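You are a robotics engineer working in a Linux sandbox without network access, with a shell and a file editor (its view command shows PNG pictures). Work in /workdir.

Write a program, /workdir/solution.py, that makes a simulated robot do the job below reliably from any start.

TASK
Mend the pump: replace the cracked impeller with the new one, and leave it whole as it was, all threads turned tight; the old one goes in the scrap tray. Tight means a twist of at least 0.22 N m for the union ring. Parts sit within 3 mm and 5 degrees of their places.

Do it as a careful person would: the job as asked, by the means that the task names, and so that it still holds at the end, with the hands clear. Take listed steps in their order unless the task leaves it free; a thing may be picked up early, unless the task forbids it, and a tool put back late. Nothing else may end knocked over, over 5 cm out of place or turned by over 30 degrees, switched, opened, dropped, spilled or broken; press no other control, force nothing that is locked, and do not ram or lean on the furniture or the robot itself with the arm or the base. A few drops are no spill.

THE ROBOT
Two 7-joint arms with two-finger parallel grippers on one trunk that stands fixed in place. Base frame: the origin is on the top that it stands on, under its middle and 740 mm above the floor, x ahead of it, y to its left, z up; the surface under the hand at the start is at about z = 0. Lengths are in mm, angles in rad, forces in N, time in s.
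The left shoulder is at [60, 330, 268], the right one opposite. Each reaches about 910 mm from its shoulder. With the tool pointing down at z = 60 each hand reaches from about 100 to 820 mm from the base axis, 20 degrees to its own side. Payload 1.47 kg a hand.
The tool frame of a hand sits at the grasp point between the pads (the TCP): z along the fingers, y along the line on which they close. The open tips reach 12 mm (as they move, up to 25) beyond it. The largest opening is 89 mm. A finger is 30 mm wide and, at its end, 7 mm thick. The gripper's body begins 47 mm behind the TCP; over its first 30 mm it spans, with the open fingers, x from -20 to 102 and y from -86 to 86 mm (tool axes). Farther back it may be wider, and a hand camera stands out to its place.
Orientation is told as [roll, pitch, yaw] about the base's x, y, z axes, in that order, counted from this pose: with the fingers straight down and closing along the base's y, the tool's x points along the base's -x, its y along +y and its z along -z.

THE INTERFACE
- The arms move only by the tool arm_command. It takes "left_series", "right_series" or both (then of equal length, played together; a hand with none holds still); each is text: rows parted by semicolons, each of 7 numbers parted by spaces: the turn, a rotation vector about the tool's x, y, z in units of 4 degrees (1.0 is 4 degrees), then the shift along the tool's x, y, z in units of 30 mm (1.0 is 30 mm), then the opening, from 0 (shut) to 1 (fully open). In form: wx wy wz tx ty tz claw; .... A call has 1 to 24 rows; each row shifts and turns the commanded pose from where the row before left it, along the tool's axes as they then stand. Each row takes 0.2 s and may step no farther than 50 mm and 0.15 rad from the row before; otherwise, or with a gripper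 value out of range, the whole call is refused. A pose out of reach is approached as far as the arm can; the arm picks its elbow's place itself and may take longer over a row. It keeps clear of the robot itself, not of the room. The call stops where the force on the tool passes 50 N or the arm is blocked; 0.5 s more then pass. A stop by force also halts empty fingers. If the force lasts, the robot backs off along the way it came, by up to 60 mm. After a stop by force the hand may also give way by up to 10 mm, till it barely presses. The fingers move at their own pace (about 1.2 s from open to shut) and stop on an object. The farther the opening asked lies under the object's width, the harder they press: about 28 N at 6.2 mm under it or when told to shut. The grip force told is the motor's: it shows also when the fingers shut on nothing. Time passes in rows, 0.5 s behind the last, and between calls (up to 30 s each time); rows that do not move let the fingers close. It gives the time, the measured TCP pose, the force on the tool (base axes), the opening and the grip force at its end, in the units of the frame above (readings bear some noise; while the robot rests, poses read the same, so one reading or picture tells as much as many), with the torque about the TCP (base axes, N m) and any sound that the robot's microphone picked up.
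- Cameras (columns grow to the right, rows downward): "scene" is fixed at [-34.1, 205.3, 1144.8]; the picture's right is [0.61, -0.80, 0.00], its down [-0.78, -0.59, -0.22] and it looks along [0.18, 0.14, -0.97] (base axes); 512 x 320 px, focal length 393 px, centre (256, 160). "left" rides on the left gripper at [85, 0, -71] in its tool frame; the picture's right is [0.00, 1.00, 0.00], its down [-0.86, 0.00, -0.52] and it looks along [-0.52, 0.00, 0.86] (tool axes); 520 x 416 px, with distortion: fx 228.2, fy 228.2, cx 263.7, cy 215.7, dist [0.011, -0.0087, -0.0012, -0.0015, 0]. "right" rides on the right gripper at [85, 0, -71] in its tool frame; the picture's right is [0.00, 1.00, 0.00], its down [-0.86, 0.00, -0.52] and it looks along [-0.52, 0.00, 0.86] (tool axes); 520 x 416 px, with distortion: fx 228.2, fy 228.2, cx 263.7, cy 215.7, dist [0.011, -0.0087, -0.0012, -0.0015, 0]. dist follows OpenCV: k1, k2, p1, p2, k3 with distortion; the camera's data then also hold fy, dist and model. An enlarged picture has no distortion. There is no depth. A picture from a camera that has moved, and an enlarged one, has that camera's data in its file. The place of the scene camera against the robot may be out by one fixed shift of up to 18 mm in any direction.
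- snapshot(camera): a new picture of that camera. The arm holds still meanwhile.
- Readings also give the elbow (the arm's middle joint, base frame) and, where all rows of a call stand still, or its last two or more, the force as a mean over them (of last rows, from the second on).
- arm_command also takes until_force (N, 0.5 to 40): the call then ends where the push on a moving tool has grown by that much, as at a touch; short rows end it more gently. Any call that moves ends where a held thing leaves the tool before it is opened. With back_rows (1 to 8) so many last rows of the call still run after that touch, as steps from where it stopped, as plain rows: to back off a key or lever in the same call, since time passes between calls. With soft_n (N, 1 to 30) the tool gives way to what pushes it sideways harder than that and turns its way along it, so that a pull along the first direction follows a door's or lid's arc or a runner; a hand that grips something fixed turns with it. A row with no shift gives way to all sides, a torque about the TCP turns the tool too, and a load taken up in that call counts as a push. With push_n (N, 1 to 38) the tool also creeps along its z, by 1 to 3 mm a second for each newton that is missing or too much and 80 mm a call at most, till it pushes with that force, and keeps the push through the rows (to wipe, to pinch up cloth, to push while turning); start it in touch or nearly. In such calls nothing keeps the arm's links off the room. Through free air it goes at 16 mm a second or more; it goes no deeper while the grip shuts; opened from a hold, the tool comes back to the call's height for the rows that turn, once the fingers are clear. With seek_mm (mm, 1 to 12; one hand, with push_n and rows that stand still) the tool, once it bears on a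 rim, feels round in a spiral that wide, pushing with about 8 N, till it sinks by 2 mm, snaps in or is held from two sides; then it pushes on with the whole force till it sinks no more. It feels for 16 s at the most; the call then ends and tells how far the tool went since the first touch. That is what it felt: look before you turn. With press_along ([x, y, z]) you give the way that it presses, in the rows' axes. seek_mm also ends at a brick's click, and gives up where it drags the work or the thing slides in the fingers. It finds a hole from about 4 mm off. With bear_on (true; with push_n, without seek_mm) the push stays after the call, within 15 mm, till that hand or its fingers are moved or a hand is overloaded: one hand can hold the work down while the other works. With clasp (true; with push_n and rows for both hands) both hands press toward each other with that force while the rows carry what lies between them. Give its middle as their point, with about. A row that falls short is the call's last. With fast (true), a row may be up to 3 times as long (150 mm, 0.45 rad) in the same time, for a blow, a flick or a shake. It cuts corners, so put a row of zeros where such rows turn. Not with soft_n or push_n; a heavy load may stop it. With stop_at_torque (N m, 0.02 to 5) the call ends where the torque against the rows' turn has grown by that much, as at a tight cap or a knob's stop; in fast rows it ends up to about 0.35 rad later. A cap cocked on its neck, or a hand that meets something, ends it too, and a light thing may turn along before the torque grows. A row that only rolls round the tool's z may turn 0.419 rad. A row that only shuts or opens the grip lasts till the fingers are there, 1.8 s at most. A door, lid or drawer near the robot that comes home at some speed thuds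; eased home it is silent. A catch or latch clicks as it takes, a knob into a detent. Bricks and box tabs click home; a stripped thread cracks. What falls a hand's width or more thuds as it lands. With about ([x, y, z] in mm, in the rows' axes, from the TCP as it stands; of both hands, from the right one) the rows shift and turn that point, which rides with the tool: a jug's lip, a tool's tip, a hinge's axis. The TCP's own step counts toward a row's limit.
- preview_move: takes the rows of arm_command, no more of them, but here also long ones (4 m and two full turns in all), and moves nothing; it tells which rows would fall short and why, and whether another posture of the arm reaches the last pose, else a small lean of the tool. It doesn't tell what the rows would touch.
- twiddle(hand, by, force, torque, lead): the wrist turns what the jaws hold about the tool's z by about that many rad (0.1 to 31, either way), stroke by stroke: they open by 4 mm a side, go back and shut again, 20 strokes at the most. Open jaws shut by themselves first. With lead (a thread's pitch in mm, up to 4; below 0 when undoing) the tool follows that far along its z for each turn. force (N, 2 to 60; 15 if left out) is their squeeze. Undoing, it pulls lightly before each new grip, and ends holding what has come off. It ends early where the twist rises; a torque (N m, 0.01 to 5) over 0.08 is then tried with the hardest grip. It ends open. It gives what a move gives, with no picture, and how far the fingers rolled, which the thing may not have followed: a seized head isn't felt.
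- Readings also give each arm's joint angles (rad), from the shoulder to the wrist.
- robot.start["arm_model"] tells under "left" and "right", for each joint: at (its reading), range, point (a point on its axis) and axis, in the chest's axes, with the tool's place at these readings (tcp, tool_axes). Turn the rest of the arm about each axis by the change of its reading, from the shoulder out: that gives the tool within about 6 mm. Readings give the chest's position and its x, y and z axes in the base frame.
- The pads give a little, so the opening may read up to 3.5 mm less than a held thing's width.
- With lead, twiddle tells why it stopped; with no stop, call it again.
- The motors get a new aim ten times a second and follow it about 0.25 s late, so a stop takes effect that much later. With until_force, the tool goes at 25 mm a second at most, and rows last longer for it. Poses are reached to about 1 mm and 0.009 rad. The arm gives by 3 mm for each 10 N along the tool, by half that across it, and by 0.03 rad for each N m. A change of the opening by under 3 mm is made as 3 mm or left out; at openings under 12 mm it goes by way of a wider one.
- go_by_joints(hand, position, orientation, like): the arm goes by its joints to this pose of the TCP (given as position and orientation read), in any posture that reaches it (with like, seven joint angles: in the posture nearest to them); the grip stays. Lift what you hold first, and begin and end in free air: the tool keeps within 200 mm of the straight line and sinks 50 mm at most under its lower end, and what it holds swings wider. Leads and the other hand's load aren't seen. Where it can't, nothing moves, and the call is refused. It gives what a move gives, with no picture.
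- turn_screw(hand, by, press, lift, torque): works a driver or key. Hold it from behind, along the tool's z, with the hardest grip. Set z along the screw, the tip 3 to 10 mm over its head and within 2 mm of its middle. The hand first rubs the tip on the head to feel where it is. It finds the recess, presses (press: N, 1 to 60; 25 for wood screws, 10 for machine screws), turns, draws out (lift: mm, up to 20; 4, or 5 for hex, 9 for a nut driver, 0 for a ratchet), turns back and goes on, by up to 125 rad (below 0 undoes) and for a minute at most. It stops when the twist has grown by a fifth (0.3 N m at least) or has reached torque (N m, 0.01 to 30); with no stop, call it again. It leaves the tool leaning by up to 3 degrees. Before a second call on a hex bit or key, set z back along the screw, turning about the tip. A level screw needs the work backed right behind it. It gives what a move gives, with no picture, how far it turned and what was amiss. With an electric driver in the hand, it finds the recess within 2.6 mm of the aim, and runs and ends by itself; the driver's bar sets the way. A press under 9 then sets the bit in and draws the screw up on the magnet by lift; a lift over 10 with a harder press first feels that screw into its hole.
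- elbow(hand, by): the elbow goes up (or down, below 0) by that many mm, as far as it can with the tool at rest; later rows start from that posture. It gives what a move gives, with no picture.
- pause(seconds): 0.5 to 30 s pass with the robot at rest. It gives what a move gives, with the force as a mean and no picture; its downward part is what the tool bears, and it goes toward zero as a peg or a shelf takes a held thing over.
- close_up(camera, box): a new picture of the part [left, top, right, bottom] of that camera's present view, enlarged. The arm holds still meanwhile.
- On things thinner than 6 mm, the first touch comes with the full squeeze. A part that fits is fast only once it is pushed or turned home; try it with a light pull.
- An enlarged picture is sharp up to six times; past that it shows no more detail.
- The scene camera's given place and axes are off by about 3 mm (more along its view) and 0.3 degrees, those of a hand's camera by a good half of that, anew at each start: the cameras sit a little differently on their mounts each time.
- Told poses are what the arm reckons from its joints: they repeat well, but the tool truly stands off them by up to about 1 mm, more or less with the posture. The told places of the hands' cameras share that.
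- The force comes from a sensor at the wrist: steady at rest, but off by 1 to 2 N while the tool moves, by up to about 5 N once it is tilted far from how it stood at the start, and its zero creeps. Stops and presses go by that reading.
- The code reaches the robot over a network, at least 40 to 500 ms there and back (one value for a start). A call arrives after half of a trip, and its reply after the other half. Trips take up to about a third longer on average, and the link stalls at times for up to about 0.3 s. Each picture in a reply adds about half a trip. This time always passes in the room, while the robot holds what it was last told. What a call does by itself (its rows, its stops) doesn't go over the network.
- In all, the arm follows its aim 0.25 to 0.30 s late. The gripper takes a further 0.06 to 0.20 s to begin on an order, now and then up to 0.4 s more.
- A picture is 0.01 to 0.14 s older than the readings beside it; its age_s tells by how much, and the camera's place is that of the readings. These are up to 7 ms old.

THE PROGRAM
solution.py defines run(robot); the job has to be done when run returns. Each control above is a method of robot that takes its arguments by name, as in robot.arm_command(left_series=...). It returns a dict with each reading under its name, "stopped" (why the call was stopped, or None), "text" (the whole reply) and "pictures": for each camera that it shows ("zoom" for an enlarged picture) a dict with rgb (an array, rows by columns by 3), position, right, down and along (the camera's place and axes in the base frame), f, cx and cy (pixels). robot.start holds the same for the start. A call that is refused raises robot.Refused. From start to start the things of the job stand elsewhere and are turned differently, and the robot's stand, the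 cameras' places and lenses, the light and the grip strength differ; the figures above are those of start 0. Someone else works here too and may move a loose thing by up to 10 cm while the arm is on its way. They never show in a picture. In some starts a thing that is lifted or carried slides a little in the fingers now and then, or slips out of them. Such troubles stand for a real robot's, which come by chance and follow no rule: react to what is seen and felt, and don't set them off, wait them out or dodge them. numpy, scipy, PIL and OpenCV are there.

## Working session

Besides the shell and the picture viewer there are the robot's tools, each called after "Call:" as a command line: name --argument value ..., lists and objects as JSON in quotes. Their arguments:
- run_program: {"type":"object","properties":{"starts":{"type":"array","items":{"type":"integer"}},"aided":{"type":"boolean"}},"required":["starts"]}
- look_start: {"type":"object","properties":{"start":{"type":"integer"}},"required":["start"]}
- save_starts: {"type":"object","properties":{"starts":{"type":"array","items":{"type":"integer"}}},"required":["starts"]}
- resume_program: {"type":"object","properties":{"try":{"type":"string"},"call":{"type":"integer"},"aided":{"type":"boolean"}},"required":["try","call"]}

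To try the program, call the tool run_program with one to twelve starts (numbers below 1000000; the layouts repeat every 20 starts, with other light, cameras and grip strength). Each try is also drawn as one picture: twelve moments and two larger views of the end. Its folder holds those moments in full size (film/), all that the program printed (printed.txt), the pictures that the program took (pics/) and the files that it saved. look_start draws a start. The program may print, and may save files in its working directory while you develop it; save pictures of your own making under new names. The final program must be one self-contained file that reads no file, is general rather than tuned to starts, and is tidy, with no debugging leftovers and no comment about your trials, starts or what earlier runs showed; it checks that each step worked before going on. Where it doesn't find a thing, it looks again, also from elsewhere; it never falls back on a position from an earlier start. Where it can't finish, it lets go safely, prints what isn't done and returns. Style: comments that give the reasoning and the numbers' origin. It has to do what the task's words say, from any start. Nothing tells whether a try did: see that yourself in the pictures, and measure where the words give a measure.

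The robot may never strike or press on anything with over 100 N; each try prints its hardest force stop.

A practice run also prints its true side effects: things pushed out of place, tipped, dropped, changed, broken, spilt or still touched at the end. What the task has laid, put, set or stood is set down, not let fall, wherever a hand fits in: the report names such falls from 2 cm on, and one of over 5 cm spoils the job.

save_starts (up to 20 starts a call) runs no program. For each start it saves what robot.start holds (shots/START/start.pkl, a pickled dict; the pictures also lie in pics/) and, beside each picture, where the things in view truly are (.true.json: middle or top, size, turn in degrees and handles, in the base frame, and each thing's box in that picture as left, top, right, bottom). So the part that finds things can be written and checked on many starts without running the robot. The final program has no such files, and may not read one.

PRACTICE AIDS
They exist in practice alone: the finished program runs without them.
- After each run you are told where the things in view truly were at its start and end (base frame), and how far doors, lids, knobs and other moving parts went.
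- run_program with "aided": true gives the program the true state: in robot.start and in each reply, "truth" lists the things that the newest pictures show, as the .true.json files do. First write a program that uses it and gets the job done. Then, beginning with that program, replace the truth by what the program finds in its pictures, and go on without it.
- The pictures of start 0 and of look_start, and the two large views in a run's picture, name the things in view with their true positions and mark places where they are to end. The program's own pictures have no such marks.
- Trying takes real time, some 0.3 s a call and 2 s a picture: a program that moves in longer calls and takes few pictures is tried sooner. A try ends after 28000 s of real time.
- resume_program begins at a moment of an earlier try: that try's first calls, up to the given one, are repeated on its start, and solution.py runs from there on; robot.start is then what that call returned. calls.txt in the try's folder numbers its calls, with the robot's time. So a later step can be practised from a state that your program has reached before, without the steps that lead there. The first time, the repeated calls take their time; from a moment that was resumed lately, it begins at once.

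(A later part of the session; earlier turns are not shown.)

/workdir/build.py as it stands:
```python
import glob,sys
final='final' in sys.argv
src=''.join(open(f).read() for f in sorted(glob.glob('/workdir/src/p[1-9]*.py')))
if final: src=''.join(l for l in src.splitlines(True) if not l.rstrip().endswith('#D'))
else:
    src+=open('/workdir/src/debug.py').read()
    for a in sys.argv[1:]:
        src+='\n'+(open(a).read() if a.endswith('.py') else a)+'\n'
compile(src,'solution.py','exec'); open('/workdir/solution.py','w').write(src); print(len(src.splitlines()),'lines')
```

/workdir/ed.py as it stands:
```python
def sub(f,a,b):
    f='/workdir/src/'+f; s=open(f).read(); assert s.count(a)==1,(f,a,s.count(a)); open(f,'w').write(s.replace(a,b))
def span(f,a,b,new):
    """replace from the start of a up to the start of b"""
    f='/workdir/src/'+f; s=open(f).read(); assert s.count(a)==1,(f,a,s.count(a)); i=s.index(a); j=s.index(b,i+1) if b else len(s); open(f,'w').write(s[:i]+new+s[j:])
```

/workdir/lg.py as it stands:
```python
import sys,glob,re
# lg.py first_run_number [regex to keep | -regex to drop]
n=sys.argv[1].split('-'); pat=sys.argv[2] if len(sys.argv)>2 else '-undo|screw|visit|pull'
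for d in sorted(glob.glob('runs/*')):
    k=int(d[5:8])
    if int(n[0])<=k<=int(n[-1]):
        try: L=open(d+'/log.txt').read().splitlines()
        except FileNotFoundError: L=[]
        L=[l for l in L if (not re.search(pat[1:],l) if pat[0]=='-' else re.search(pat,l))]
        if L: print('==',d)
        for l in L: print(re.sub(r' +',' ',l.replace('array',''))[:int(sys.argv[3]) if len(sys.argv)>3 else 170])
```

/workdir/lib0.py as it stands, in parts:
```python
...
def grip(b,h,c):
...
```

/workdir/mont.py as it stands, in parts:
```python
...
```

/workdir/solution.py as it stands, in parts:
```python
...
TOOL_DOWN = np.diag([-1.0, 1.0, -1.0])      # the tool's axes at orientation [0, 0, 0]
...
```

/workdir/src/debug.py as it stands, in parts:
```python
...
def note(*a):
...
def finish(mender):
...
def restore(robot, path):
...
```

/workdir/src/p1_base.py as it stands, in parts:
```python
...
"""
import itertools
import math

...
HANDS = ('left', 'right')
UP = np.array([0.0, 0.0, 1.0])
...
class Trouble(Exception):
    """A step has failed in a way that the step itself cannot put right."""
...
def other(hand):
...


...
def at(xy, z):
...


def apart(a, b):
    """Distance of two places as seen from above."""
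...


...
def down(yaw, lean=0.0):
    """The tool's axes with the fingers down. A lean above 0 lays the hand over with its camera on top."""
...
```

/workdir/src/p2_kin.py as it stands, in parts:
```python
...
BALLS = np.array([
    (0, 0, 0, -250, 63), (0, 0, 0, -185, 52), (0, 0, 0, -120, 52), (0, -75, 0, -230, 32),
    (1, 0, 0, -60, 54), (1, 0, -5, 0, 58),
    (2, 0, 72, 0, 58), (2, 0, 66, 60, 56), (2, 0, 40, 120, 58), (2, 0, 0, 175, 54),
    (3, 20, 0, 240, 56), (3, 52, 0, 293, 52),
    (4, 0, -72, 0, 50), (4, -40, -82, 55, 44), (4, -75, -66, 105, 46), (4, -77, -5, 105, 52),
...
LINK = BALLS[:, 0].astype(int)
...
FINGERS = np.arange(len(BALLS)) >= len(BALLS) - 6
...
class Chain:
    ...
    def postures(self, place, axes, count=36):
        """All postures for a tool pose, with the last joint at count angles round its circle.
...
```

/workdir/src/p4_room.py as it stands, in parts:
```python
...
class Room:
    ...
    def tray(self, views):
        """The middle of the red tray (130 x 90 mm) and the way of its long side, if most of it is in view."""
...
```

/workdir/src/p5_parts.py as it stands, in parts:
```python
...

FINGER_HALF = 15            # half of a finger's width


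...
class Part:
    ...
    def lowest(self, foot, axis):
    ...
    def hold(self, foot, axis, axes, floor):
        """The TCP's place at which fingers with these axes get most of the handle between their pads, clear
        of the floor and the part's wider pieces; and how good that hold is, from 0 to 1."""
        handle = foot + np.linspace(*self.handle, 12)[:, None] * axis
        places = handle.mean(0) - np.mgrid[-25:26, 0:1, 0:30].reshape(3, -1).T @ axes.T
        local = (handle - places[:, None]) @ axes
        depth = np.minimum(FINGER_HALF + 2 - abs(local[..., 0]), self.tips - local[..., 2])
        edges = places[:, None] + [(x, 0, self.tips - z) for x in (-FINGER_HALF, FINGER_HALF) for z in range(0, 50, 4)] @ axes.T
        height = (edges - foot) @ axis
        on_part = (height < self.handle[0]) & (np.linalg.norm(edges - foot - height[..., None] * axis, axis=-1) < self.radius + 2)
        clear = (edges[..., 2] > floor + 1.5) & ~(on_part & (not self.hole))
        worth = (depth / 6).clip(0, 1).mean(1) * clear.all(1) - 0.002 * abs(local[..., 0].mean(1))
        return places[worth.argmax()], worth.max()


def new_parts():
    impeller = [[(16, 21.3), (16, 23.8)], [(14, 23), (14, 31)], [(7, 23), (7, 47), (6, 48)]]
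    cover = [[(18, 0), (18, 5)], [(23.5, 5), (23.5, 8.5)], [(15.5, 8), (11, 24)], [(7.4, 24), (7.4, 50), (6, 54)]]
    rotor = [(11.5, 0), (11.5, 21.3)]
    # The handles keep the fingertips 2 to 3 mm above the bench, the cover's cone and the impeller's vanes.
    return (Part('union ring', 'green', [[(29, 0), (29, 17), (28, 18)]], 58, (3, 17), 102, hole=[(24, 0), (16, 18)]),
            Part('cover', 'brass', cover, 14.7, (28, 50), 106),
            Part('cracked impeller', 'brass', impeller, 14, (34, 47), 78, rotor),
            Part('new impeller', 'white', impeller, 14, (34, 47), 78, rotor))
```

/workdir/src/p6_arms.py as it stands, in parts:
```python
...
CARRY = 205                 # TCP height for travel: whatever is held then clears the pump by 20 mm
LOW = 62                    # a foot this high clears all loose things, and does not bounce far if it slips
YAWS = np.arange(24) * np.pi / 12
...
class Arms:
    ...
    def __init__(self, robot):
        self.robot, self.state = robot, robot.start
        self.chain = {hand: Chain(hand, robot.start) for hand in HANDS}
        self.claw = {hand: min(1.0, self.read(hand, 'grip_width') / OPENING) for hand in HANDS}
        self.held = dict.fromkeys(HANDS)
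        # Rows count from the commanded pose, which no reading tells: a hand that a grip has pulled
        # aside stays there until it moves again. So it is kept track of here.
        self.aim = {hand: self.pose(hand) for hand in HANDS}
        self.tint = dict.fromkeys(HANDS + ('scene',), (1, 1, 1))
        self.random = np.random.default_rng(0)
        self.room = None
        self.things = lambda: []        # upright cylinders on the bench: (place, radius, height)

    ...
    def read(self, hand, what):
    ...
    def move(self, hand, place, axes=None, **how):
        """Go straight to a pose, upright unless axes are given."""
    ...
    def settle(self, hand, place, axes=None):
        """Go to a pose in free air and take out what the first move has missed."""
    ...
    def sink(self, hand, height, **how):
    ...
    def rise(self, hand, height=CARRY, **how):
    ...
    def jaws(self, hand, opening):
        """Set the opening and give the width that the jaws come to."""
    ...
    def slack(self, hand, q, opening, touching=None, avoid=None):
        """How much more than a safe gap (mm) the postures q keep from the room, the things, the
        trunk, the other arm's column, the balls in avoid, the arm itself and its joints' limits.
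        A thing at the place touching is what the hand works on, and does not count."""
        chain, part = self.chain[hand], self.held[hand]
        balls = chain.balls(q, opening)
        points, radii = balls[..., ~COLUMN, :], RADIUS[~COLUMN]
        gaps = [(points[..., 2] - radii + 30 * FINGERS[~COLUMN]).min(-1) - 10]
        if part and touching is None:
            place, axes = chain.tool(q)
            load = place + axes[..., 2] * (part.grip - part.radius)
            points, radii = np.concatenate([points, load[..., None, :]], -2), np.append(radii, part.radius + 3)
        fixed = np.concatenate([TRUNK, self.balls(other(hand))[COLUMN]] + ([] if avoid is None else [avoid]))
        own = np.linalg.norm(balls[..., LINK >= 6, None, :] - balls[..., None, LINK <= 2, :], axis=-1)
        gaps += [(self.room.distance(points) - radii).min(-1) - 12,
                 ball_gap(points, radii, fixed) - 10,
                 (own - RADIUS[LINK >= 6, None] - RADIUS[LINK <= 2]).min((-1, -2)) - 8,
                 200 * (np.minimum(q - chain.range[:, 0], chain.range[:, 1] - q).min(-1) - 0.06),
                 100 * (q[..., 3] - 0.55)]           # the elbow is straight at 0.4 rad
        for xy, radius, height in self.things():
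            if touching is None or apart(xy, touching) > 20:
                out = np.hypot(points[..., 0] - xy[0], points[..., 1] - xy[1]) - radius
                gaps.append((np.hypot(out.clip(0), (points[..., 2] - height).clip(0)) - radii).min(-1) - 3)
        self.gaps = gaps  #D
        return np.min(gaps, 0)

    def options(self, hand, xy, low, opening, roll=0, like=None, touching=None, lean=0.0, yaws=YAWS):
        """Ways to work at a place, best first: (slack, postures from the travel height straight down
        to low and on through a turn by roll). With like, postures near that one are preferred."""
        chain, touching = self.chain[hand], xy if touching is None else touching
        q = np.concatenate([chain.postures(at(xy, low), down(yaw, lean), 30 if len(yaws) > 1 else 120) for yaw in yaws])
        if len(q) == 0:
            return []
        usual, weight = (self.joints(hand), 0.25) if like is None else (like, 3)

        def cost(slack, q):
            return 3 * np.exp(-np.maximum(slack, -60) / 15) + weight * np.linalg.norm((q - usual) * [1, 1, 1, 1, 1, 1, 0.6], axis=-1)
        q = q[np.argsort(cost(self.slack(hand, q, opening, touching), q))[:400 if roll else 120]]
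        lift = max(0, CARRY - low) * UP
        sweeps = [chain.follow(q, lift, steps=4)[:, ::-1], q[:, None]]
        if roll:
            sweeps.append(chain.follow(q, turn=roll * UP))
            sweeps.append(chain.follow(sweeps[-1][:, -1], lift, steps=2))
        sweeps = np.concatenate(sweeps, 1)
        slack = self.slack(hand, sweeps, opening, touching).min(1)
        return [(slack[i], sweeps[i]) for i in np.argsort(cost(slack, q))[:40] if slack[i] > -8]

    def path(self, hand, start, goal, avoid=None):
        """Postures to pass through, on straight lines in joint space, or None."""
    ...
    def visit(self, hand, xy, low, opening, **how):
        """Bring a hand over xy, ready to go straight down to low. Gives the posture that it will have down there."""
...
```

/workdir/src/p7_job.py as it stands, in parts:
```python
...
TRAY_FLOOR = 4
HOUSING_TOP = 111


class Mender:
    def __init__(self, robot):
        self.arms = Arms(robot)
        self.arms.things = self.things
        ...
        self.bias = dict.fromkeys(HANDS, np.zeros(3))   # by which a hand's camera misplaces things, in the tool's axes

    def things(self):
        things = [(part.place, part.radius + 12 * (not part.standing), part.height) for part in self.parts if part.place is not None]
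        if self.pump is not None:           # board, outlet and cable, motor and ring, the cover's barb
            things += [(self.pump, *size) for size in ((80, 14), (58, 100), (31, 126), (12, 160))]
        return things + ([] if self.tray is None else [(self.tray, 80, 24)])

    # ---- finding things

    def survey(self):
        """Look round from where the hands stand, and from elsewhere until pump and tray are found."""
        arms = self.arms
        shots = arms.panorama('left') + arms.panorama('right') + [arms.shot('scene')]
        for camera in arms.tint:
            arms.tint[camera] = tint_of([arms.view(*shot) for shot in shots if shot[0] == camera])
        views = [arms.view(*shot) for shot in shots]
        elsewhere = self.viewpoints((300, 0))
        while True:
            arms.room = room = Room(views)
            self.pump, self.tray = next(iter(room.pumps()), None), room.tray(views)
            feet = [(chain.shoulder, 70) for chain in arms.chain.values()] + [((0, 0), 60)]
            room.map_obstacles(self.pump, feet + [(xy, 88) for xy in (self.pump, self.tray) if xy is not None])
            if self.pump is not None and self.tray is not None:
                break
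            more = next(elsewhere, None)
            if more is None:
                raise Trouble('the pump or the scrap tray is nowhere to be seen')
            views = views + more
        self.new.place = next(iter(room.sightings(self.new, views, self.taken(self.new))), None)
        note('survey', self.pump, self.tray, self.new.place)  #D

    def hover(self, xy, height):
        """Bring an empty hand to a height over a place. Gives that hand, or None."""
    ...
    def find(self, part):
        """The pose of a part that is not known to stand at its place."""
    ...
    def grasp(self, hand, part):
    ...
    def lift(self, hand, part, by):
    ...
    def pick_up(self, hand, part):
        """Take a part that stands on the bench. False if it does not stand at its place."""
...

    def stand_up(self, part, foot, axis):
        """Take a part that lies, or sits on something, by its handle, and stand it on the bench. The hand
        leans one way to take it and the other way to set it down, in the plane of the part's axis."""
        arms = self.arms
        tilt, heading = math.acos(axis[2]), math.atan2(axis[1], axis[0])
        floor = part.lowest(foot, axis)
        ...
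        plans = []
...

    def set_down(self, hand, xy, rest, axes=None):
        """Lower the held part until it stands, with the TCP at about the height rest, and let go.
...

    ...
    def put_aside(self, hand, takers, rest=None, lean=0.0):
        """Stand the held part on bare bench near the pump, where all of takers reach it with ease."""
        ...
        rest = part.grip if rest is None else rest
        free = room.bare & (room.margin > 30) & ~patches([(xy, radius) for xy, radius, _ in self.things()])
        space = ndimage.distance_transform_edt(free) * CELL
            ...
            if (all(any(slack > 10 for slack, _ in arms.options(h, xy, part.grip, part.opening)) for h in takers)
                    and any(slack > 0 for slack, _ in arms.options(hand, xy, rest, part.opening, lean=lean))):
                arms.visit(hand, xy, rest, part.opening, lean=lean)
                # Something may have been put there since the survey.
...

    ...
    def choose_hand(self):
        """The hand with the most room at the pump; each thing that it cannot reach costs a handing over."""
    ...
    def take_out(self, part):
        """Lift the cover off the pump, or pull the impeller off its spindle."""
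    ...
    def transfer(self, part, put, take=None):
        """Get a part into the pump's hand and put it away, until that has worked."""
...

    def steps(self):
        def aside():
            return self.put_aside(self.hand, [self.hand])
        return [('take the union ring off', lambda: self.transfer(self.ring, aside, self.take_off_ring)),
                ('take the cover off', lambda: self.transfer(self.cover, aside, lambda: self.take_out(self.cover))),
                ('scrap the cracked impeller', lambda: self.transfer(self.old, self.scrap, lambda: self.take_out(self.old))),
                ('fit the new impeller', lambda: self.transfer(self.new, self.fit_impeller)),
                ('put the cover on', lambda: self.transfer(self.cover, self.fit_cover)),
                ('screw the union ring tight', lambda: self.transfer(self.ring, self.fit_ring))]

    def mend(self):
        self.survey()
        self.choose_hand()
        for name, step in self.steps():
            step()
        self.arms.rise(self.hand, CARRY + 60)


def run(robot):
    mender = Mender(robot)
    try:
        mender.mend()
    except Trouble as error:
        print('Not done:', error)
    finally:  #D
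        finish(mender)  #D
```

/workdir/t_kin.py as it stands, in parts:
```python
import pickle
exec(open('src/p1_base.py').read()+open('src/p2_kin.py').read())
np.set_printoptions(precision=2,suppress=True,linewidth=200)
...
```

View /tmp/m.png

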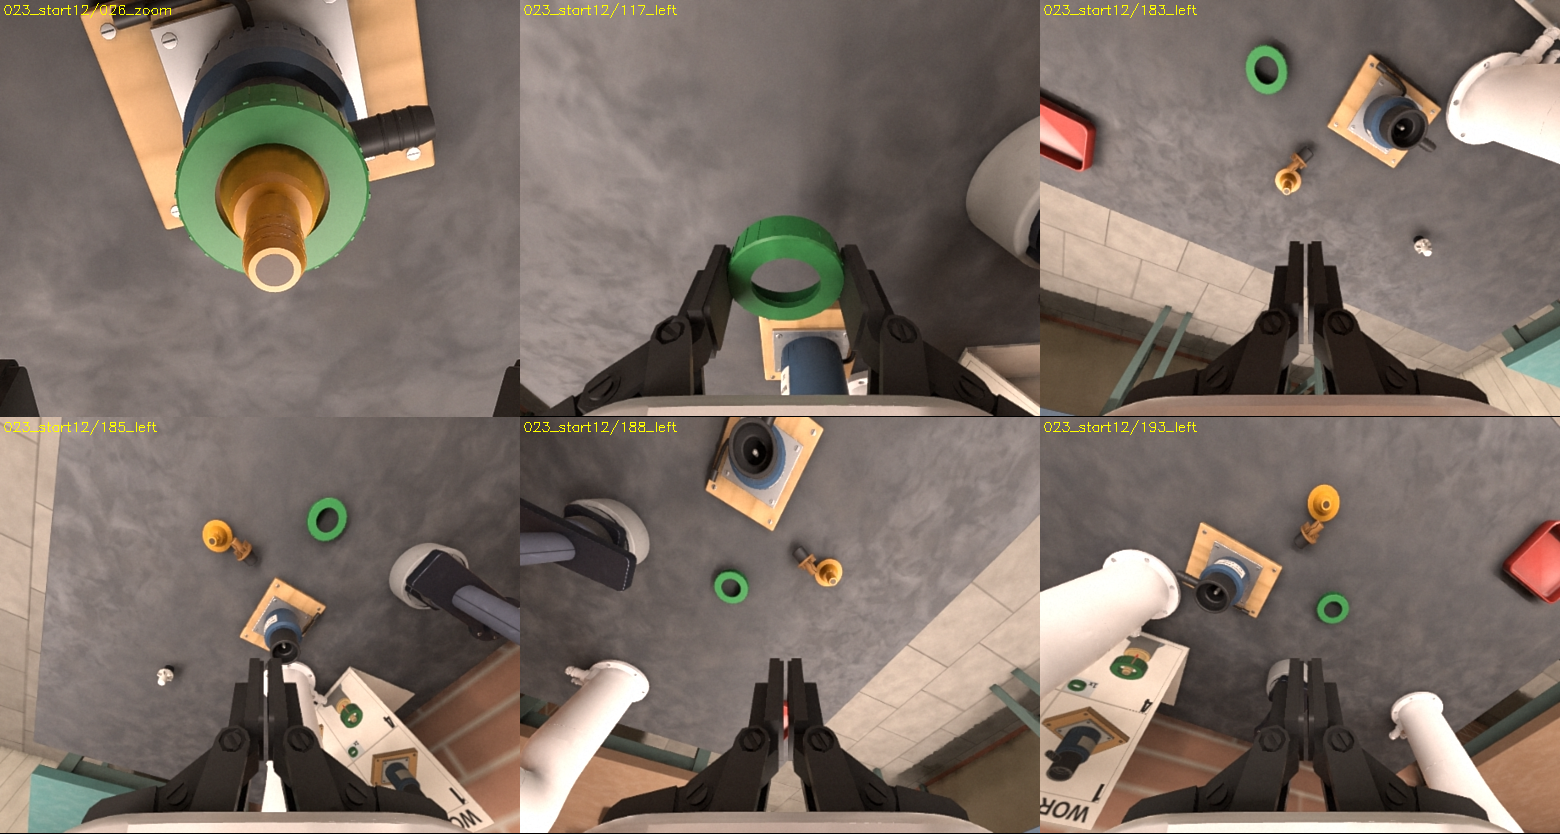

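```bash
cd /workdir && cp -r src src_bak2 && cat > /tmp/e1.py <<'E'
import sys; sys.path.insert(0,'/workdir')
from ed import *
# ---- arms
sub('p6_arms.py',"self.things = lambda: []        # upright cylinders on the bench: (place, radius, height)",
 "self.things = lambda: []        # upright cylinders on the bench: (place, radius, height, how solid)")
span('p6_arms.py',"        for xy, radius, height in self.things():","        self.gaps = gaps",
'''        for xy, radius, height, solid in self.things():
            if touching is None or apart(xy, touching) > 20:
                out = np.hypot(points[..., 0] - xy[0], points[..., 1] - xy[1]) - radius
                gap = (np.hypot(out.clip(0), (points[..., 2] - height).clip(0)) - radii).min(-1) - 3
                gaps.append(np.maximum(gap, solid * gap))
''')
span('p6_arms.py',"    def options(self, hand","        if len(q) == 0:",
'''    def options(self, hand, xy, low, opening, roll=0, like=None, touching=None, tools=down(YAWS)):
        """Ways to work at a place with one of these tool axes, best first: (slack, postures from the travel
        height straight down to low and on through a turn by roll). With like, postures near that are preferred."""
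        chain, touching = self.chain[hand], xy if touching is None else touching
        q = np.concatenate([chain.postures(at(xy, low), axes, 30 if len(tools) > 1 else 120) for axes in tools])
''')
# ---- parts
sub('p5_parts.py','''FINGER_HALF = 15            # half of a finger's width
''','''FINGER_HALF, FINGER_THICK = 15, 7   # half of a finger's width; its thickness at the tip
''')
sub('p5_parts.py',"        clear = (edges[..., 2] > floor + 1.5) & ~(on_part & (not self.hole))",
"""        lower_finger = edges[..., 2] - abs(axes[2, 1]) * (self.opening / 2 + FINGER_THICK)
        clear = (lower_finger > floor + 1.5) & ~(on_part & (not self.hole))""")
sub('p5_parts.py','''        return places[worth.argmax()], worth.max()
''','''        return places[worth.argmax()], worth.max()

    def righted(self, foot, axis):
        """For the part held in this pose (tool's axes): how it can be stood on the bench most upright with
        the hand clear of the bench. Gives the tilt that is left, the hand's lean and the TCP's height."""
        hand = np.vstack([BALLS[(LINK == 7) & ~FINGERS, 1:] + [0, 0, 0, 14],
                          [(x, 0, self.tips, 1) for x in (-FINGER_HALF, FINGER_HALF)]])
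        choices = []
        for lean in np.radians(np.arange(-84, 85, 2)):
            axes = down(0.0, lean)
            rest = -self.lowest(axes @ foot, axes @ axis)
            sunk = max(0, (hand[:, 3] - hand[:, :3] @ axes[2]).max() - rest)
            choices.append((sunk, math.acos(min(1, axes[2] @ axis)), lean, rest + sunk))
        return min(choices)[1:]
''')
# ---- job
span('p7_job.py',"    def things(self):","    # ---- finding things",
'''    def things(self):
        things = [(p.place, p.radius, p.height, 1) if p.standing else (p.place, p.radius + 12, min(p.height, 2 * p.radius), 1)
                  for p in self.parts if p.place is not None]
        if self.pump is not None:
            things += [(self.pump, *size) for size in PUMP_SHAPE]
        return things + ([] if self.tray is None else [(self.tray, 80, 24, MAYBE)])

''')
sub('p7_job.py','''HOUSING_TOP = 111
''','''HOUSING_TOP = 111
# Board, motor with ring, and the cover's barb; then the circles on which the board's corners and the outlet
# lie. Those are mostly air, so a hand may feel its way into them if nothing else will do.
MAYBE = 1 / 6
PUMP_SHAPE = [(50, 12, 1), (31, 126, 1), (12, 160, 1), (80, 14, MAYBE), (58, 100, MAYBE)]
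''')
span('p7_job.py',"    def stand_up(self, part","    def set_down(self",
'''    def grips(self, part, foot, axis):
        """Ways to take a part by its handle however it lies: (worth, hand, TCP, tool axes, how it is righted).
        The jaws close across its axis; the hand leans along that, and to a side."""
        heading, floor = math.atan2(axis[1], axis[0]), part.lowest(foot, axis)
        floor = max(floor, HOUSING_TOP) if floor > 60 and not part.hole else floor
        rolls = (0, -20, 20, -35, 35) if abs(axis[2]) < 0.9 else range(0, 180, 15) if abs(axis[2]) > 0.99 else (0, -30, 30, -60, 60)
        for side, lean, roll in itertools.product((-1, 1), np.radians([-30, -15, 0, 15, 30, 45]), np.radians(rolls)):
            axes = Rotation.from_rotvec(roll * axis).as_matrix() @ down(heading + np.pi * (side < 0), side * lean)
            place, hold = part.hold(foot, axis, axes, floor)
            if hold > 0.2:
                righted = part.righted(axes.T @ (foot - place), axes.T @ axis)
                worth = min(hold, 0.6) - 0.6 * max(righted[0], 0.1) + 0.3 * axes[2, 2] ** 2
                for hand in HANDS:
                    for slack, _ in self.arms.options(hand, place[:2], place[2], part.opening, touching=part.place, tools=[axes])[:1]:
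                        yield worth + 0.06 * min(slack, 8) + 0.1 * (hand == self.hand), hand, place, axes, righted

    def stand_up(self, part, foot, axis):
        """Take a part that lies, or sits on something, and put it on free bench as upright as the hand can
        turn it. False if no hand finds room to try."""
        arms = self.arms
        # Chance has a small say, so that a grip that fails is not tried over and over.
        grips = sorted(self.grips(part, foot, axis), key=lambda grip: arms.random.uniform(0, 0.1) - grip[0])
        for worth, hand, place, axes, (tilt, lean, rest) in grips[:6]:
            note('stand up', part.name, len(grips), worth, hand, place, 'z', axes[:, 2], 'tilt, left, lean', np.degrees([math.acos(axis[2]), tilt, lean]), rest)  #D
            arms.jaws(hand, part.opening)
            try:
                arms.visit(hand, place[:2], place[2], part.opening, touching=part.place, tools=[axes])
            except Trouble:
                continue
            before = place - 45 * axes[:, 2]
            if not arms.move(hand, before + 20 * UP, axes, until_force=6):
                arms.settle(hand, before, axes)
                arms.move(hand, place, axes, step=4, until_force=5)
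            note('approach', arms.place(hand) - place, arms.read(hand, 'wrist_force'))  #D
            if np.linalg.norm(arms.place(hand) - place) < 4 and self.grasp(hand, part):
                self.lift(hand, part, LOW)
                self.put_aside(hand, {hand, self.hand}, rest, lean)
                part.standing = tilt < 0.1
            else:
                arms.move(hand, before, axes)
            return True
        return False

    def fetch(self, hand, part):
        """Get a loose part into a hand. If it is out of reach, the other hand passes it on."""
        arms = self.arms

        def takers():
            return [h for h in (hand, other(hand)) if arms.options(h, part.place, part.grip, part.opening)]
        for _ in range(12):
            if part.place is not None and part.standing and takers():
                taker = takers()[0]
                if self.pick_up(taker, part):
                    if taker == hand:
                        return
                    self.put_aside(taker, HANDS)
            else:
                foot, axis = self.find(part)
                part.standing = axis[2] > math.cos(0.2) and part.lowest(foot, axis) < 2 and bool(takers())
                if not part.standing and not self.stand_up(part, foot, axis):
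                    self.clear_round(hand, part)
        raise Trouble(f'the {part.name} cannot be picked up')

    def clear_round(self, hand, part):
        """Move the part that stands nearest to one that the hands cannot get at."""
        neighbours = [p for p in self.parts if p.standing and p.place is not None
                      and apart(p.place, part.place) < 130 and apart(p.place, self.tray) > 45]
        if not neighbours:
            raise Trouble(f'the {part.name} lies where no hand can take it')
        self.fetch(hand, min(neighbours, key=lambda p: apart(p.place, part.place)))
        self.put_aside(hand, {hand, self.hand})

''')
sub('p7_job.py',"[(xy, radius) for xy, radius, _ in self.things()]","[thing[:2] for thing in self.things()]")
sub('p7_job.py',"part.opening, lean=lean))):\n                arms.visit(hand, xy, rest, part.opening, lean=lean)",
 "part.opening, tools=down(YAWS, lean)))):\n                arms.visit(hand, xy, rest, part.opening, tools=down(YAWS, lean))")
span('p7_job.py',"    def steps(self):",None,
'''    def steps(self):
        def aside():
            return self.put_aside(self.hand, [self.hand])
        return [('find the pump and the scrap tray', self.survey),
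                ('take the union ring off', lambda: self.transfer(self.ring, aside, self.take_off_ring)),
                ('take the cover off', lambda: self.transfer(self.cover, aside, lambda: self.take_out(self.cover))),
                ('scrap the cracked impeller', lambda: self.transfer(self.old, self.scrap, lambda: self.take_out(self.old))),
                ('fit the new impeller', lambda: self.transfer(self.new, self.fit_impeller)),
                ('put the cover on', lambda: self.transfer(self.cover, self.fit_cover)),
                ('screw the union ring tight', lambda: self.transfer(self.ring, self.fit_ring))]

    def withdraw(self, hand):
        """Leave a hand empty, open and above everything. What it still holds goes on free bench, or
        else straight down until it bears."""
        arms = self.arms
        with contextlib.suppress(Trouble, Lost):
            if arms.held[hand]:
                self.put_aside(hand, [hand])
        with contextlib.suppress(Lost):
            if arms.held[hand]:
                arms.sink(hand, 20, step=4, until_force=4)
        arms.held[hand] = None
        arms.jaws(hand, arms.read(hand, 'grip_width') + 15)
        arms.rise(hand, CARRY + 30, until_force=15)


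def run(robot):
    mender = Mender(robot)
    steps = mender.steps()
    try:
        while steps:
            steps[0][1]()
            steps.pop(0)
        print('The pump is mended and the cracked impeller is in the scrap tray.')
    except (Trouble, robot.Refused) as error:
        print(f'Stopped: {error}. Not done:', '; '.join(name for name, _ in steps))
    finally:
        for hand in HANDS:
            mender.withdraw(hand)
        finish(mender)  #D
''')
sub('p7_job.py',"        note('survey', self.pump, self.tray, self.new.place)  #D\n","        note('survey', self.pump, self.tray, self.new.place)  #D\n        self.choose_hand()\n")
sub('p1_base.py',"import itertools\n","import contextlib\nimport itertools\n")
E
python /tmp/e1.py && cat > src/x_go.py <<'E'
def carry_on(m, first):
    """Go on with the job from a checkpoint at which a part is held; first = index of the step."""
    puts = {1: (m.ring, lambda: m.put_aside(m.hand, [m.hand])), 2: (m.cover, lambda: m.put_aside(m.hand, [m.hand])), 3: (m.old, m.scrap),
            4: (m.new, m.fit_impeller), 5: (m.cover, m.fit_cover), 6: (m.ring, m.fit_ring)}
    try:
        m.transfer(*puts[first], lambda: None)
        for name, step in m.steps()[first + 1:LAST + 1]:
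            step()
        print('done')
    except Trouble as e:
        print('Stopped', e)
    for hand in HANDS: m.withdraw(hand)
    finish(m)
LAST = 6
def run(robot):
    carry_on(restore(robot, CP), FIRST)
E
python build.py src/x_go.py "CP='/workdir/runs/023_start12/cp_held_cra*'; FIRST=3"
```

```text
1504 lines
```

Call:
resume_program --try "023_start12" --call 140 --aided true

```text
start 12: the program ran to its end; ended at 600 s after 189 calls; force stops 0; side effects: none; picture: runs/024_start12/film.png
truly, at the start (base frame, mm): new impeller middle [313.0, 430.0, 24.0], turned -3.0 degrees; pump cover middle [160.0, 200.0, 133.0], turned 90.0 degrees; union ring middle [160.0, 200.0, 111.0], turned 90.0 degrees; scrap top [445.0, -260.0, 4.0], turned 89.0 degrees
truly, at the end (base frame, mm): new impeller middle [151.0, 328.0, 16.0], turned -54.0 degrees; pump cover middle [420.0, 185.0, 27.0], turned -165.0 degrees; union ring middle [195.0, 14.0, 9.0], turned -169.0 degrees; cracked impeller middle [435.0, -236.0, 28.0], turned 11.0 degrees; scrap top [445.0, -260.0, 4.0], turned 89.0 degrees; leaflet middle [-144.0, 425.0, 133.0], turned 94.0 degrees
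The cracked impeller has slipped out of the fingers.
The new impeller has slipped out of the fingers.
Stopped the new impeller lies where no hand can take it
calls 328 time 599.4
```

```bash
cd /workdir && python lg.py 24 '-undo|screw|pull' 220
```

```text
== runs/024_start12
140 0 visit left [ 450.5 -235. ] slack 25.02 [ 1. 0.96 -0.06 1.08 0.05 1.11 -1.15] 2
147 276 > arm_command ['stopped in row 4 (left hand): the held thing left the tool; the commanded pose is now the measured one']
147 276 LOST cracked impeller [249.2 107.8]
148 278 visit left [249.2 107.8] slack 53.38 [ 1.96 -0.93 -0.66 2.27 -0.51 1.67 -1.15] 2
158 293 visit left [295. 120.] slack 53.96 [ 1.98 -1.06 -0.98 2.52 -0.81 1.46 1.99] 2
166 307 locate cracked impeller [295. 120. 20.] [262.54 125.6 16.33] [ 0.96 -0.18 0.2 ] low 4.95 ov 0.89 (([-1.37, 0.18]), 76) k01l
167 311 visit left [330.3 120. ] slack 7.49 [ 2.15 -1.24 -1.51 2.58 -1.34 1.32 -1.57] 2
170 315 measure cover [318.53 119.67] 0.59 off (([-11.47, 0.67]), 0) k05m
172 317 measure cover [318.81 119.18] 0.57 off (([-11.19, 0.18]), 0) k06m
177 327 visit left [375. 230.] slack 46.37 [ 1.75 -1.16 -1.5 2.63 -1.3 1.25 -1.15] 2
182 333 ground [375. 230.] 144 174 305 true (([-9.81, -0.04, -0.95]), 0)
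182 333 visit left [390. 290.] slack 44.72 [ 1.56 -1.07 -1.51 2.62 -1.26 1.17 -1.36] 2
186 338 ground [390. 290.] 129 174 305 true (([-10.74, -0.39, -0.45]), 0)
186 338 visit left [410. 180.] slack 51.71 [ 2.01 -1.05 -1.59 2.46 -1.24 1.17 -1.36] 2
191 345 ground [410. 180.] 153 166 305 true (([-10.53, 0.15, -0.87]), 0)
194 353 set down cover [ 0.4 -0.3 -0.6] [ 0.3 -0.5 0.8]
196 357 visit left [285.63 121.18] slack 59.46 [ 2.12 -1.07 -0.76 2.21 -0.67 1.8 -1.36] 2
206 372 visit left [280. 100.] slack 58.33 [ 2.1 -1.09 -0.99 2.5 -0.84 1.49 1.57] 2
215 388 locate cracked impeller [280. 100. 20.] [255.73 116.85 18.37] [ 0.78 -0.6 0.16] low 5.92 ov 0.87 (([-0.5 , 1.38]), 76) k07l
215 388 stand up cracked impeller 96 1.42 left [295.33 86.33 34.82] z [ 0. 0. -1.] tilt, left, lean [80.95 0.95 80. ] 53.31
216 392 visit left [295.33 86.33] slack 33.82 [ 2.3 -0.83 -1.62 2.62 -1.17 0.92 0.97] 2
223 409 approach [-0.03 -0.23 0.28] [ 0.4 -0.2 0.6]
225 413 visit left [315. 90.] slack 21.28 [ 1.81 0.83 -0.54 2.03 -0.53 1.48 2.62] 2
233 425 ground [315. 90.] 0 0 305 true (([-24.71, -0.26, -15.71]), 7)
236 434 set down cracked impeller [ 0.1 -0.2 -0.91] [ 0.6 0. -0.1]
239 439 visit left [315.1 89.8] slack 44.73 [ 1.52 -0.08 -0.78 2.67 -0.11 0.53 2.41] 2
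243 444 measure cracked impeller [323.24 106.69] 0.97 off (([-0.76, 0.69]), 0) k11m
245 446 measure cracked impeller [323.25 106.45] 0.97 off (([-0.75, 0.45]), 0) k12m
251 456 visit left [ 434.5 -235. ] slack 36.29 [ 1.12 0.93 -0.22 1.15 0.2 1.08 2.2 ] 2
258 467 ground [ 434.5 -235. ] 53 53 69 true (([-0.73, 0.13, 1.3 ]), 0)
261 475 set down cracked impeller [ 0.2 -0.4 1.1] [ 0.7 -0.4 0.8]
264 480 visit left [315. 430.] slack 45.11 [ 1.59 1.01 -1.79 2.83 1.18 1.11 2.2 ] 2
269 489 measure new impeller [313.01 429.78] 0.71 off (([ 0.01, -0.22]), 0) k13m
275 500 visit left [159.96 199.96] slack 3.03 [ 1.92 -1.84 -0.93 3.04 -0.96 1.9 -1.57] 3
279 509 refused it found no way there; nothing moved
279 509 visit left [159.96 199.96] slack 0.91 [ 1.85 -1.77 -0.91 3.05 -0.92 1.82 -1.36] 3
280 511 > arm_command ['stopped in row 4 (left hand): the held thing left the tool; the commanded pose is now the measured one']
280 511 LOST new impeller [197. 256.3]
281 512 visit left [197. 256.3] slack 66.72 [ 2.27 -1.62 -0.38 2.41 -0.52 2.28 1.15] 3
289 528 travel ended None [-0.26 0.1 -0.01 0.03 0.04 -0.13 -0.23]
294 536 visit left [-40. 570.] slack 43.60 [ 2.73 -1.74 0.86 2.59 1.02 2.07 -1.78] 3
304 554 locate new impeller [-40. 570. 20.] [-115.47 624.58 48.3 ] [ 0.95 0.18 -0.27] low 26.40 ov 0.47 (([-243.77, 300.86]), 76) k14l
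304 554 visit left [159.96 199.96] slack 52.09 [ 2.07 -1.68 -0.64 2.84 -0.68 1.92 1.36] 3
307 560 travel ended None [-0.14 0.04 -0.01 0.01 0.04 -0.03 -0.12]
307 560 visit left [159.96 199.96] slack 48.66 [ 2.14 -1.72 -0.64 2.83 -0.7 1.97 1.15] 2
312 569 travel ended None [-0.11 0.07 0.02 0.01 0.04 -0.08 -0.09]
312 569 locate new impeller [159.96 199.96 125. ] [128.79 209.92 181.05] [-0.94 -0.3 -0.14] low 161.87 ov 0.51 (([ -44.88, -125.2 ]), 76) k18l
312 569 visit left [206.02 180.49] slack 47.47 [ 1.93 -1.47 -0.74 2.76 -0.76 1.75 1.15] 2
315 574 travel ended None [-0.12 0.1 0.04 0.02 0.06 -0.09 -0.09]
320 584 locate new impeller [206.02 180.49 30. ] [198.46 157.45 8.2 ] [-0.16 0.34 0.93] low 3.92 ov 0.39 (([ 43.68, -162.46]), 76) k20l
320 584 visit left [179.43 246.02] slack 28.47 [ 1.05 -1.41 -0.29 2.93 -0.29 1.61 -0.31] 2
325 592 locate new impeller [179.43 246.02 30. ] [117.69 282.04 34.25] [0.08 0.32 0.95] low 30.49 ov 0.59 (([-31.46, -38.34]), 76) k23l
```

View /workdir/runs/024_start12/film.png

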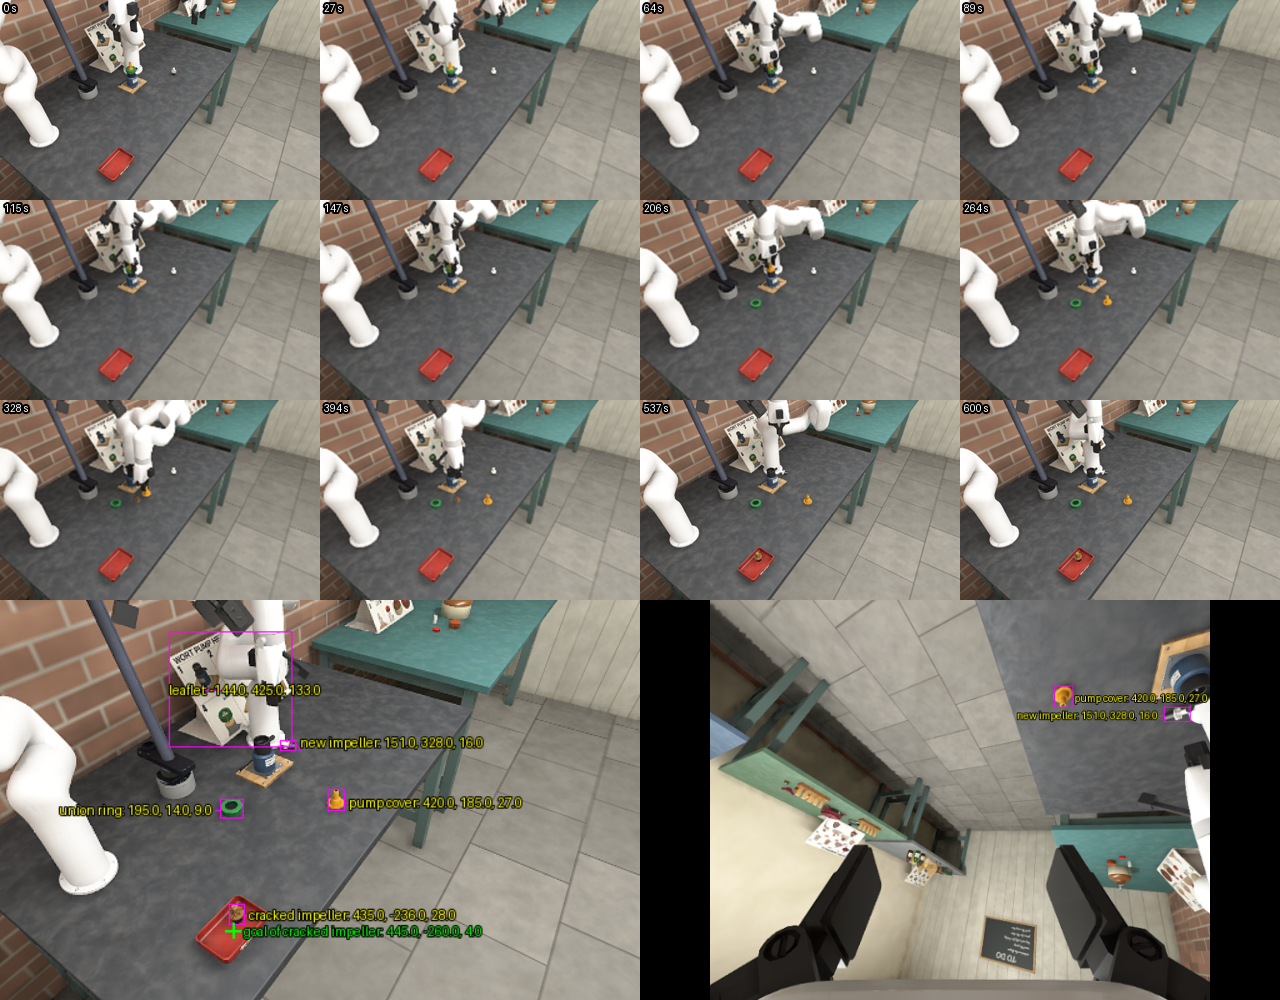

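```bash
cd /workdir && sed -n '/^27[0-9]/p;/^28[0-9]/p;/^29[0-4]/p' runs/024_start12/trace.txt | cut -c1-215; ls runs/024_start12/pics/*.png | xargs -n1 basename | tr '\n' ' '
```

```text
270 491.6 arm l n3 [0.0 0.0 0.0 | 2.0 0.3 62.0]  p 312.1 429.8 77.0 o -0.2 0.2 15.2 F 0.3 -0.2 0.5 T 0.04 0.06 0.00 w 33.6 g 0 q 1.60 1.11 -1.86 2.82 1.15 1.23 2.19 
271 492.8 arm l n1 [-0.2 -0.2 0.2 | -0.9 -0.3 -0.0]  p 314.0 429.8 77.2 o -0.2 0.1 15.2 F 0.4 -0.2 0.5 T 0.02 0.08 -0.01 w 33.6 g 0 q 1.59 1.11 -1.85 2.81 1.15 1.23 2.20 
272 494.2 arm l n1 [-0.2 -0.1 0.2 | 1.0 0.2 0.2]  p 313.2 430.2 77.1 o 0.4 -0.2 15.2 F 0.4 -0.6 0.2 T 0.09 0.07 0.00 w 33.6 g 0 q 1.61 1.12 -1.85 2.82 1.16 1.22 2.20 
273 496.2 arm l n5 [0.0 0.0 0.0 | 0.1 -0.1 18.1] {'until_force': 5} p 312.9 430.0 58.9 o 0.4 -0.2 15.2 F 0.3 -0.5 0.2 T 0.07 0.05 -0.01 w 33.6 g 0 q 1.58 1.09 -1.77 2.83 1.23 1.17 2.18 
274 497.9 arm l n1 [0.0 0.0 0.0 | 0.0 0.0 0.0]  p 312.9 430.1 59.0 o 0.4 -0.2 14.7 F 0.3 -0.5 0.3 T 0.08 0.05 0.00 w 14.0 g 28 q 1.58 1.09 -1.77 2.83 1.23 1.17 2.17 
275 500.1 arm l n6 [0.0 0.0 0.0 | -0.2 0.4 -62.0]  p 312.3 430.0 120.8 o 0.4 -0.2 14.7 F 0.4 -0.3 -0.2 T 0.04 0.08 -0.01 w 14.0 g 28 q 1.64 1.17 -2.03 2.78 1.01 1.34 2.22 
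276 501.7 arm l n1 [-0.2 -0.0 0.1 | 4.0 1.5 -0.6]  p 308.6 430.5 121.3 o 0.4 -0.2 14.7 F 0.3 -0.6 -0.5 T 0.09 0.06 0.00 w 14.0 g 28 q 1.65 1.16 -2.04 2.79 1.00 1.33 2.23 
277 504.3 arm l n8 [23.1 22.3 47.1 | 36.1 -87.5 18.0]  p 260.7 342.7 125.2 o -29.2 10.2 -36.2 F 0.5 -0.3 0.4 T 0.07 0.01 -0.05 w 14.0 g 28 q 1.68 0.79 -2.00 2.64 0.67 1.60 1.65 
278 506.9 arm l n4 [12.9 6.2 26.6 | -11.9 -39.4 44.1]  p 225.7 295.4 111.1 o -44.4 -0.7 -61.2 F 0.7 -0.4 0.1 T 0.07 0.02 -0.07 w 14.0 g 28 q 1.73 0.57 -1.88 2.64 0.59 1.61 1.37 
279 508.6 arm l n4 [12.8 3.3 28.1 | -25.9 -31.2 39.1]  p 203.7 257.5 111.8 o -50.2 -19.4 -84.0 F 26.6 11.2 -11.2 T 0.34 -0.97 -0.29 w 15.2 g 28 q 1.80 0.37 -1.78 2.62 0.51 1.61 1.08 
280 510.7 arm l n5 [-2.9 2.0 1.0 | -28.5 -61.1 -66.3]  p 197.0 256.3 172.1 o -51.0 -19.8 -83.9 F 0.3 -0.5 0.3 T 0.04 0.00 -0.07 w 1.2 g 0 q 1.99 0.55 -2.04 2.57 0.50 1.87 1.02 STOP
281 512.0 arm l n2 [0.0 0.0 0.0 | -11.2 -24.1 -19.5]  p 196.9 256.2 205.3 o -50.9 -19.8 -83.9 F 0.8 -0.3 0.3 T 0.03 0.02 -0.07 w 1.2 g 0 q 2.02 0.62 -2.13 2.52 0.47 1.99 1.00 
282 514.1 go_ l n1 [0.0 0.0 0.0 | 0.0 0.0 0.0]  p 119.5 225.2 232.9 o -76.8 -45.2 -120.7 F 0.9 -0.3 -0.3 T 0.03 0.05 0.00 w 1.2 g 0 q 2.14 -0.13 -1.57 2.45 0.20 2.06 1.03 
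283 516.1 go_ l n1 [0.0 0.0 0.0 | 0.0 0.0 0.0]  p 115.1 222.4 290.4 o -16.7 -51.0 149.2 F 0.7 -0.3 -0.1 T 0.04 0.08 0.04 w 1.2 g 0 q 2.16 -0.85 -0.95 2.39 -0.07 2.11 1.00 
284 518.1 go_ l n1 [0.0 0.0 0.0 | 0.0 0.0 0.0]  p 197.2 257.0 330.4 o 0.3 0.1 135.0 F 0.3 -0.3 0.2 T 0.05 0.05 0.00 w 1.2 g 0 q 2.15 -1.58 -0.40 2.43 -0.51 2.22 1.04 
286 521.7 go_ l n1 [0.0 0.0 0.0 | 0.0 0.0 0.0]  p 197.9 257.4 329.6 o 0.0 0.2 44.9 F 0.0 -0.5 0.1 T 0.07 0.02 -0.01 w 1.2 g 0 q 2.08 -1.55 -0.41 2.44 -0.50 2.19 -0.60 
288 525.2 go_ l n1 [0.0 0.0 0.0 | 0.0 0.0 0.0]  p 197.9 257.4 329.4 o 0.2 0.2 135.1 F 0.0 -0.4 -0.1 T 0.06 0.01 -0.01 w 1.2 g 0 q 2.07 -1.55 -0.41 2.44 -0.51 2.18 0.97 
289 527.9 go_ l n1 [0.0 0.0 0.0 | 0.0 0.0 0.0]  p 197.0 257.4 330.2 o 0.3 -0.1 -135.1 F 0.2 -0.6 0.3 T 0.10 0.04 0.00 w 1.2 g 0 q 1.89 -1.48 -0.41 2.46 -0.48 2.10 2.38 
290 530.7 go_ l n1 [0.0 0.0 0.0 | 0.0 0.0 0.0]  p 196.8 257.7 330.1 o 0.2 0.1 134.9 F 0.3 -0.5 0.3 T 0.08 0.06 0.00 w 1.2 g 0 q 1.97 -1.51 -0.41 2.45 -0.49 2.13 0.87 
291 533.6 go_ l n1 [0.0 0.0 0.0 | 0.0 0.0 0.0]  p 196.8 258.2 330.4 o -0.4 0.1 44.7 F 0.3 -0.5 0.2 T 0.08 0.05 -0.01 w 1.2 g 0 q 2.00 -1.52 -0.40 2.44 -0.49 2.15 -0.67 
292 536.4 go_ l n1 [0.0 0.0 0.0 | 0.0 0.0 0.0]  p 197.5 257.5 330.3 o -0.2 -0.1 -45.0 F 0.0 -0.3 0.0 T 0.05 0.02 -0.01 w 1.2 g 0 q 2.11 -1.56 -0.40 2.43 -0.51 2.20 -2.14 
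184_left.png 186_left.png 189_left.png 191_left.png 192_scene.png 194_zoom.png 196_zoom.png 198_zoom.png 200_zoom.png 205_zoom.png 207_zoom.png 218_left.png 222_left.png 227_left.png 235_left.png 237_left.png 241_left.png 243_left.png 244_scene.png 246_zoom.png 248_zoom.png 251_zoom.png 253_zoom.png 273_left.png 284_zoom.png 286_zoom.png 300_left.png 312_zoom.png 330_left.png 332_left.png 338_left.png 339_scene.png 343_zoom.png 345_zoom.png 347_zoom.png 349_zoom.png 354_zoom.png 356_zoom.png 360_zoom.png 364_zoom.png 366_zoom.png 369_zoom.png 371_zoom.png 
```

```bash
cd /workdir && cat > /tmp/t.py <<'E'
exec(open('/workdir/solution.py').read())
for p,o in (((225.7,295.4,111.1),(-44.4,-0.7,-61.2)),((203.7,257.5,111.8),(-50.2,-19.4,-84.0))):
    A=Rotation.from_euler('xyz',np.radians(o)).as_matrix()@TOOL_DOWN
    for d in (25,43,59): 
        x=p+A[:,2]*d; print(d,x,apart(x,(160,200)))
E
python /tmp/t.py; grep -n "^279\|^28[01]\|refus" runs/024_start12/calls.txt | cut -c1-250 | head; sed -n '318,324p' runs/024_start12/calls.txt | cut -c1-300
```

```text
25 [210.48 286.78  93.24] 100.39462632156082
43 [199.52 280.58  80.38] 89.74556014090984
59 [189.77 275.06  68.95] 80.75131415210757
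25 [185.15 250.21  96.71] 56.15467744100604
43 [171.8  244.95  85.84] 46.47722669463409
59 [159.93 240.29  76.18] 40.28608328167969
279:279 508.6 s arm_command
280:280 510.7 s arm_command
281:281 512.0 s arm_command
318 580.3 s close_up
319 583.5 s go_by_joints
320 583.9 s close_up
321 586.8 s go_by_joints
322 588.9 s go_by_joints
323 589.3 s close_up
324 592.3 s go_by_joints
```

```bash
cd /workdir/runs/024_start12 && python ../../mont.py /tmp/m.png 3 pics/218_left.png pics/222_left.png k05m.jpg pics/330_left.png pics/332_left.png pics/338_left.png k14l.jpg k18l.jpg k23l.jpg
```

```text
(no output)
```

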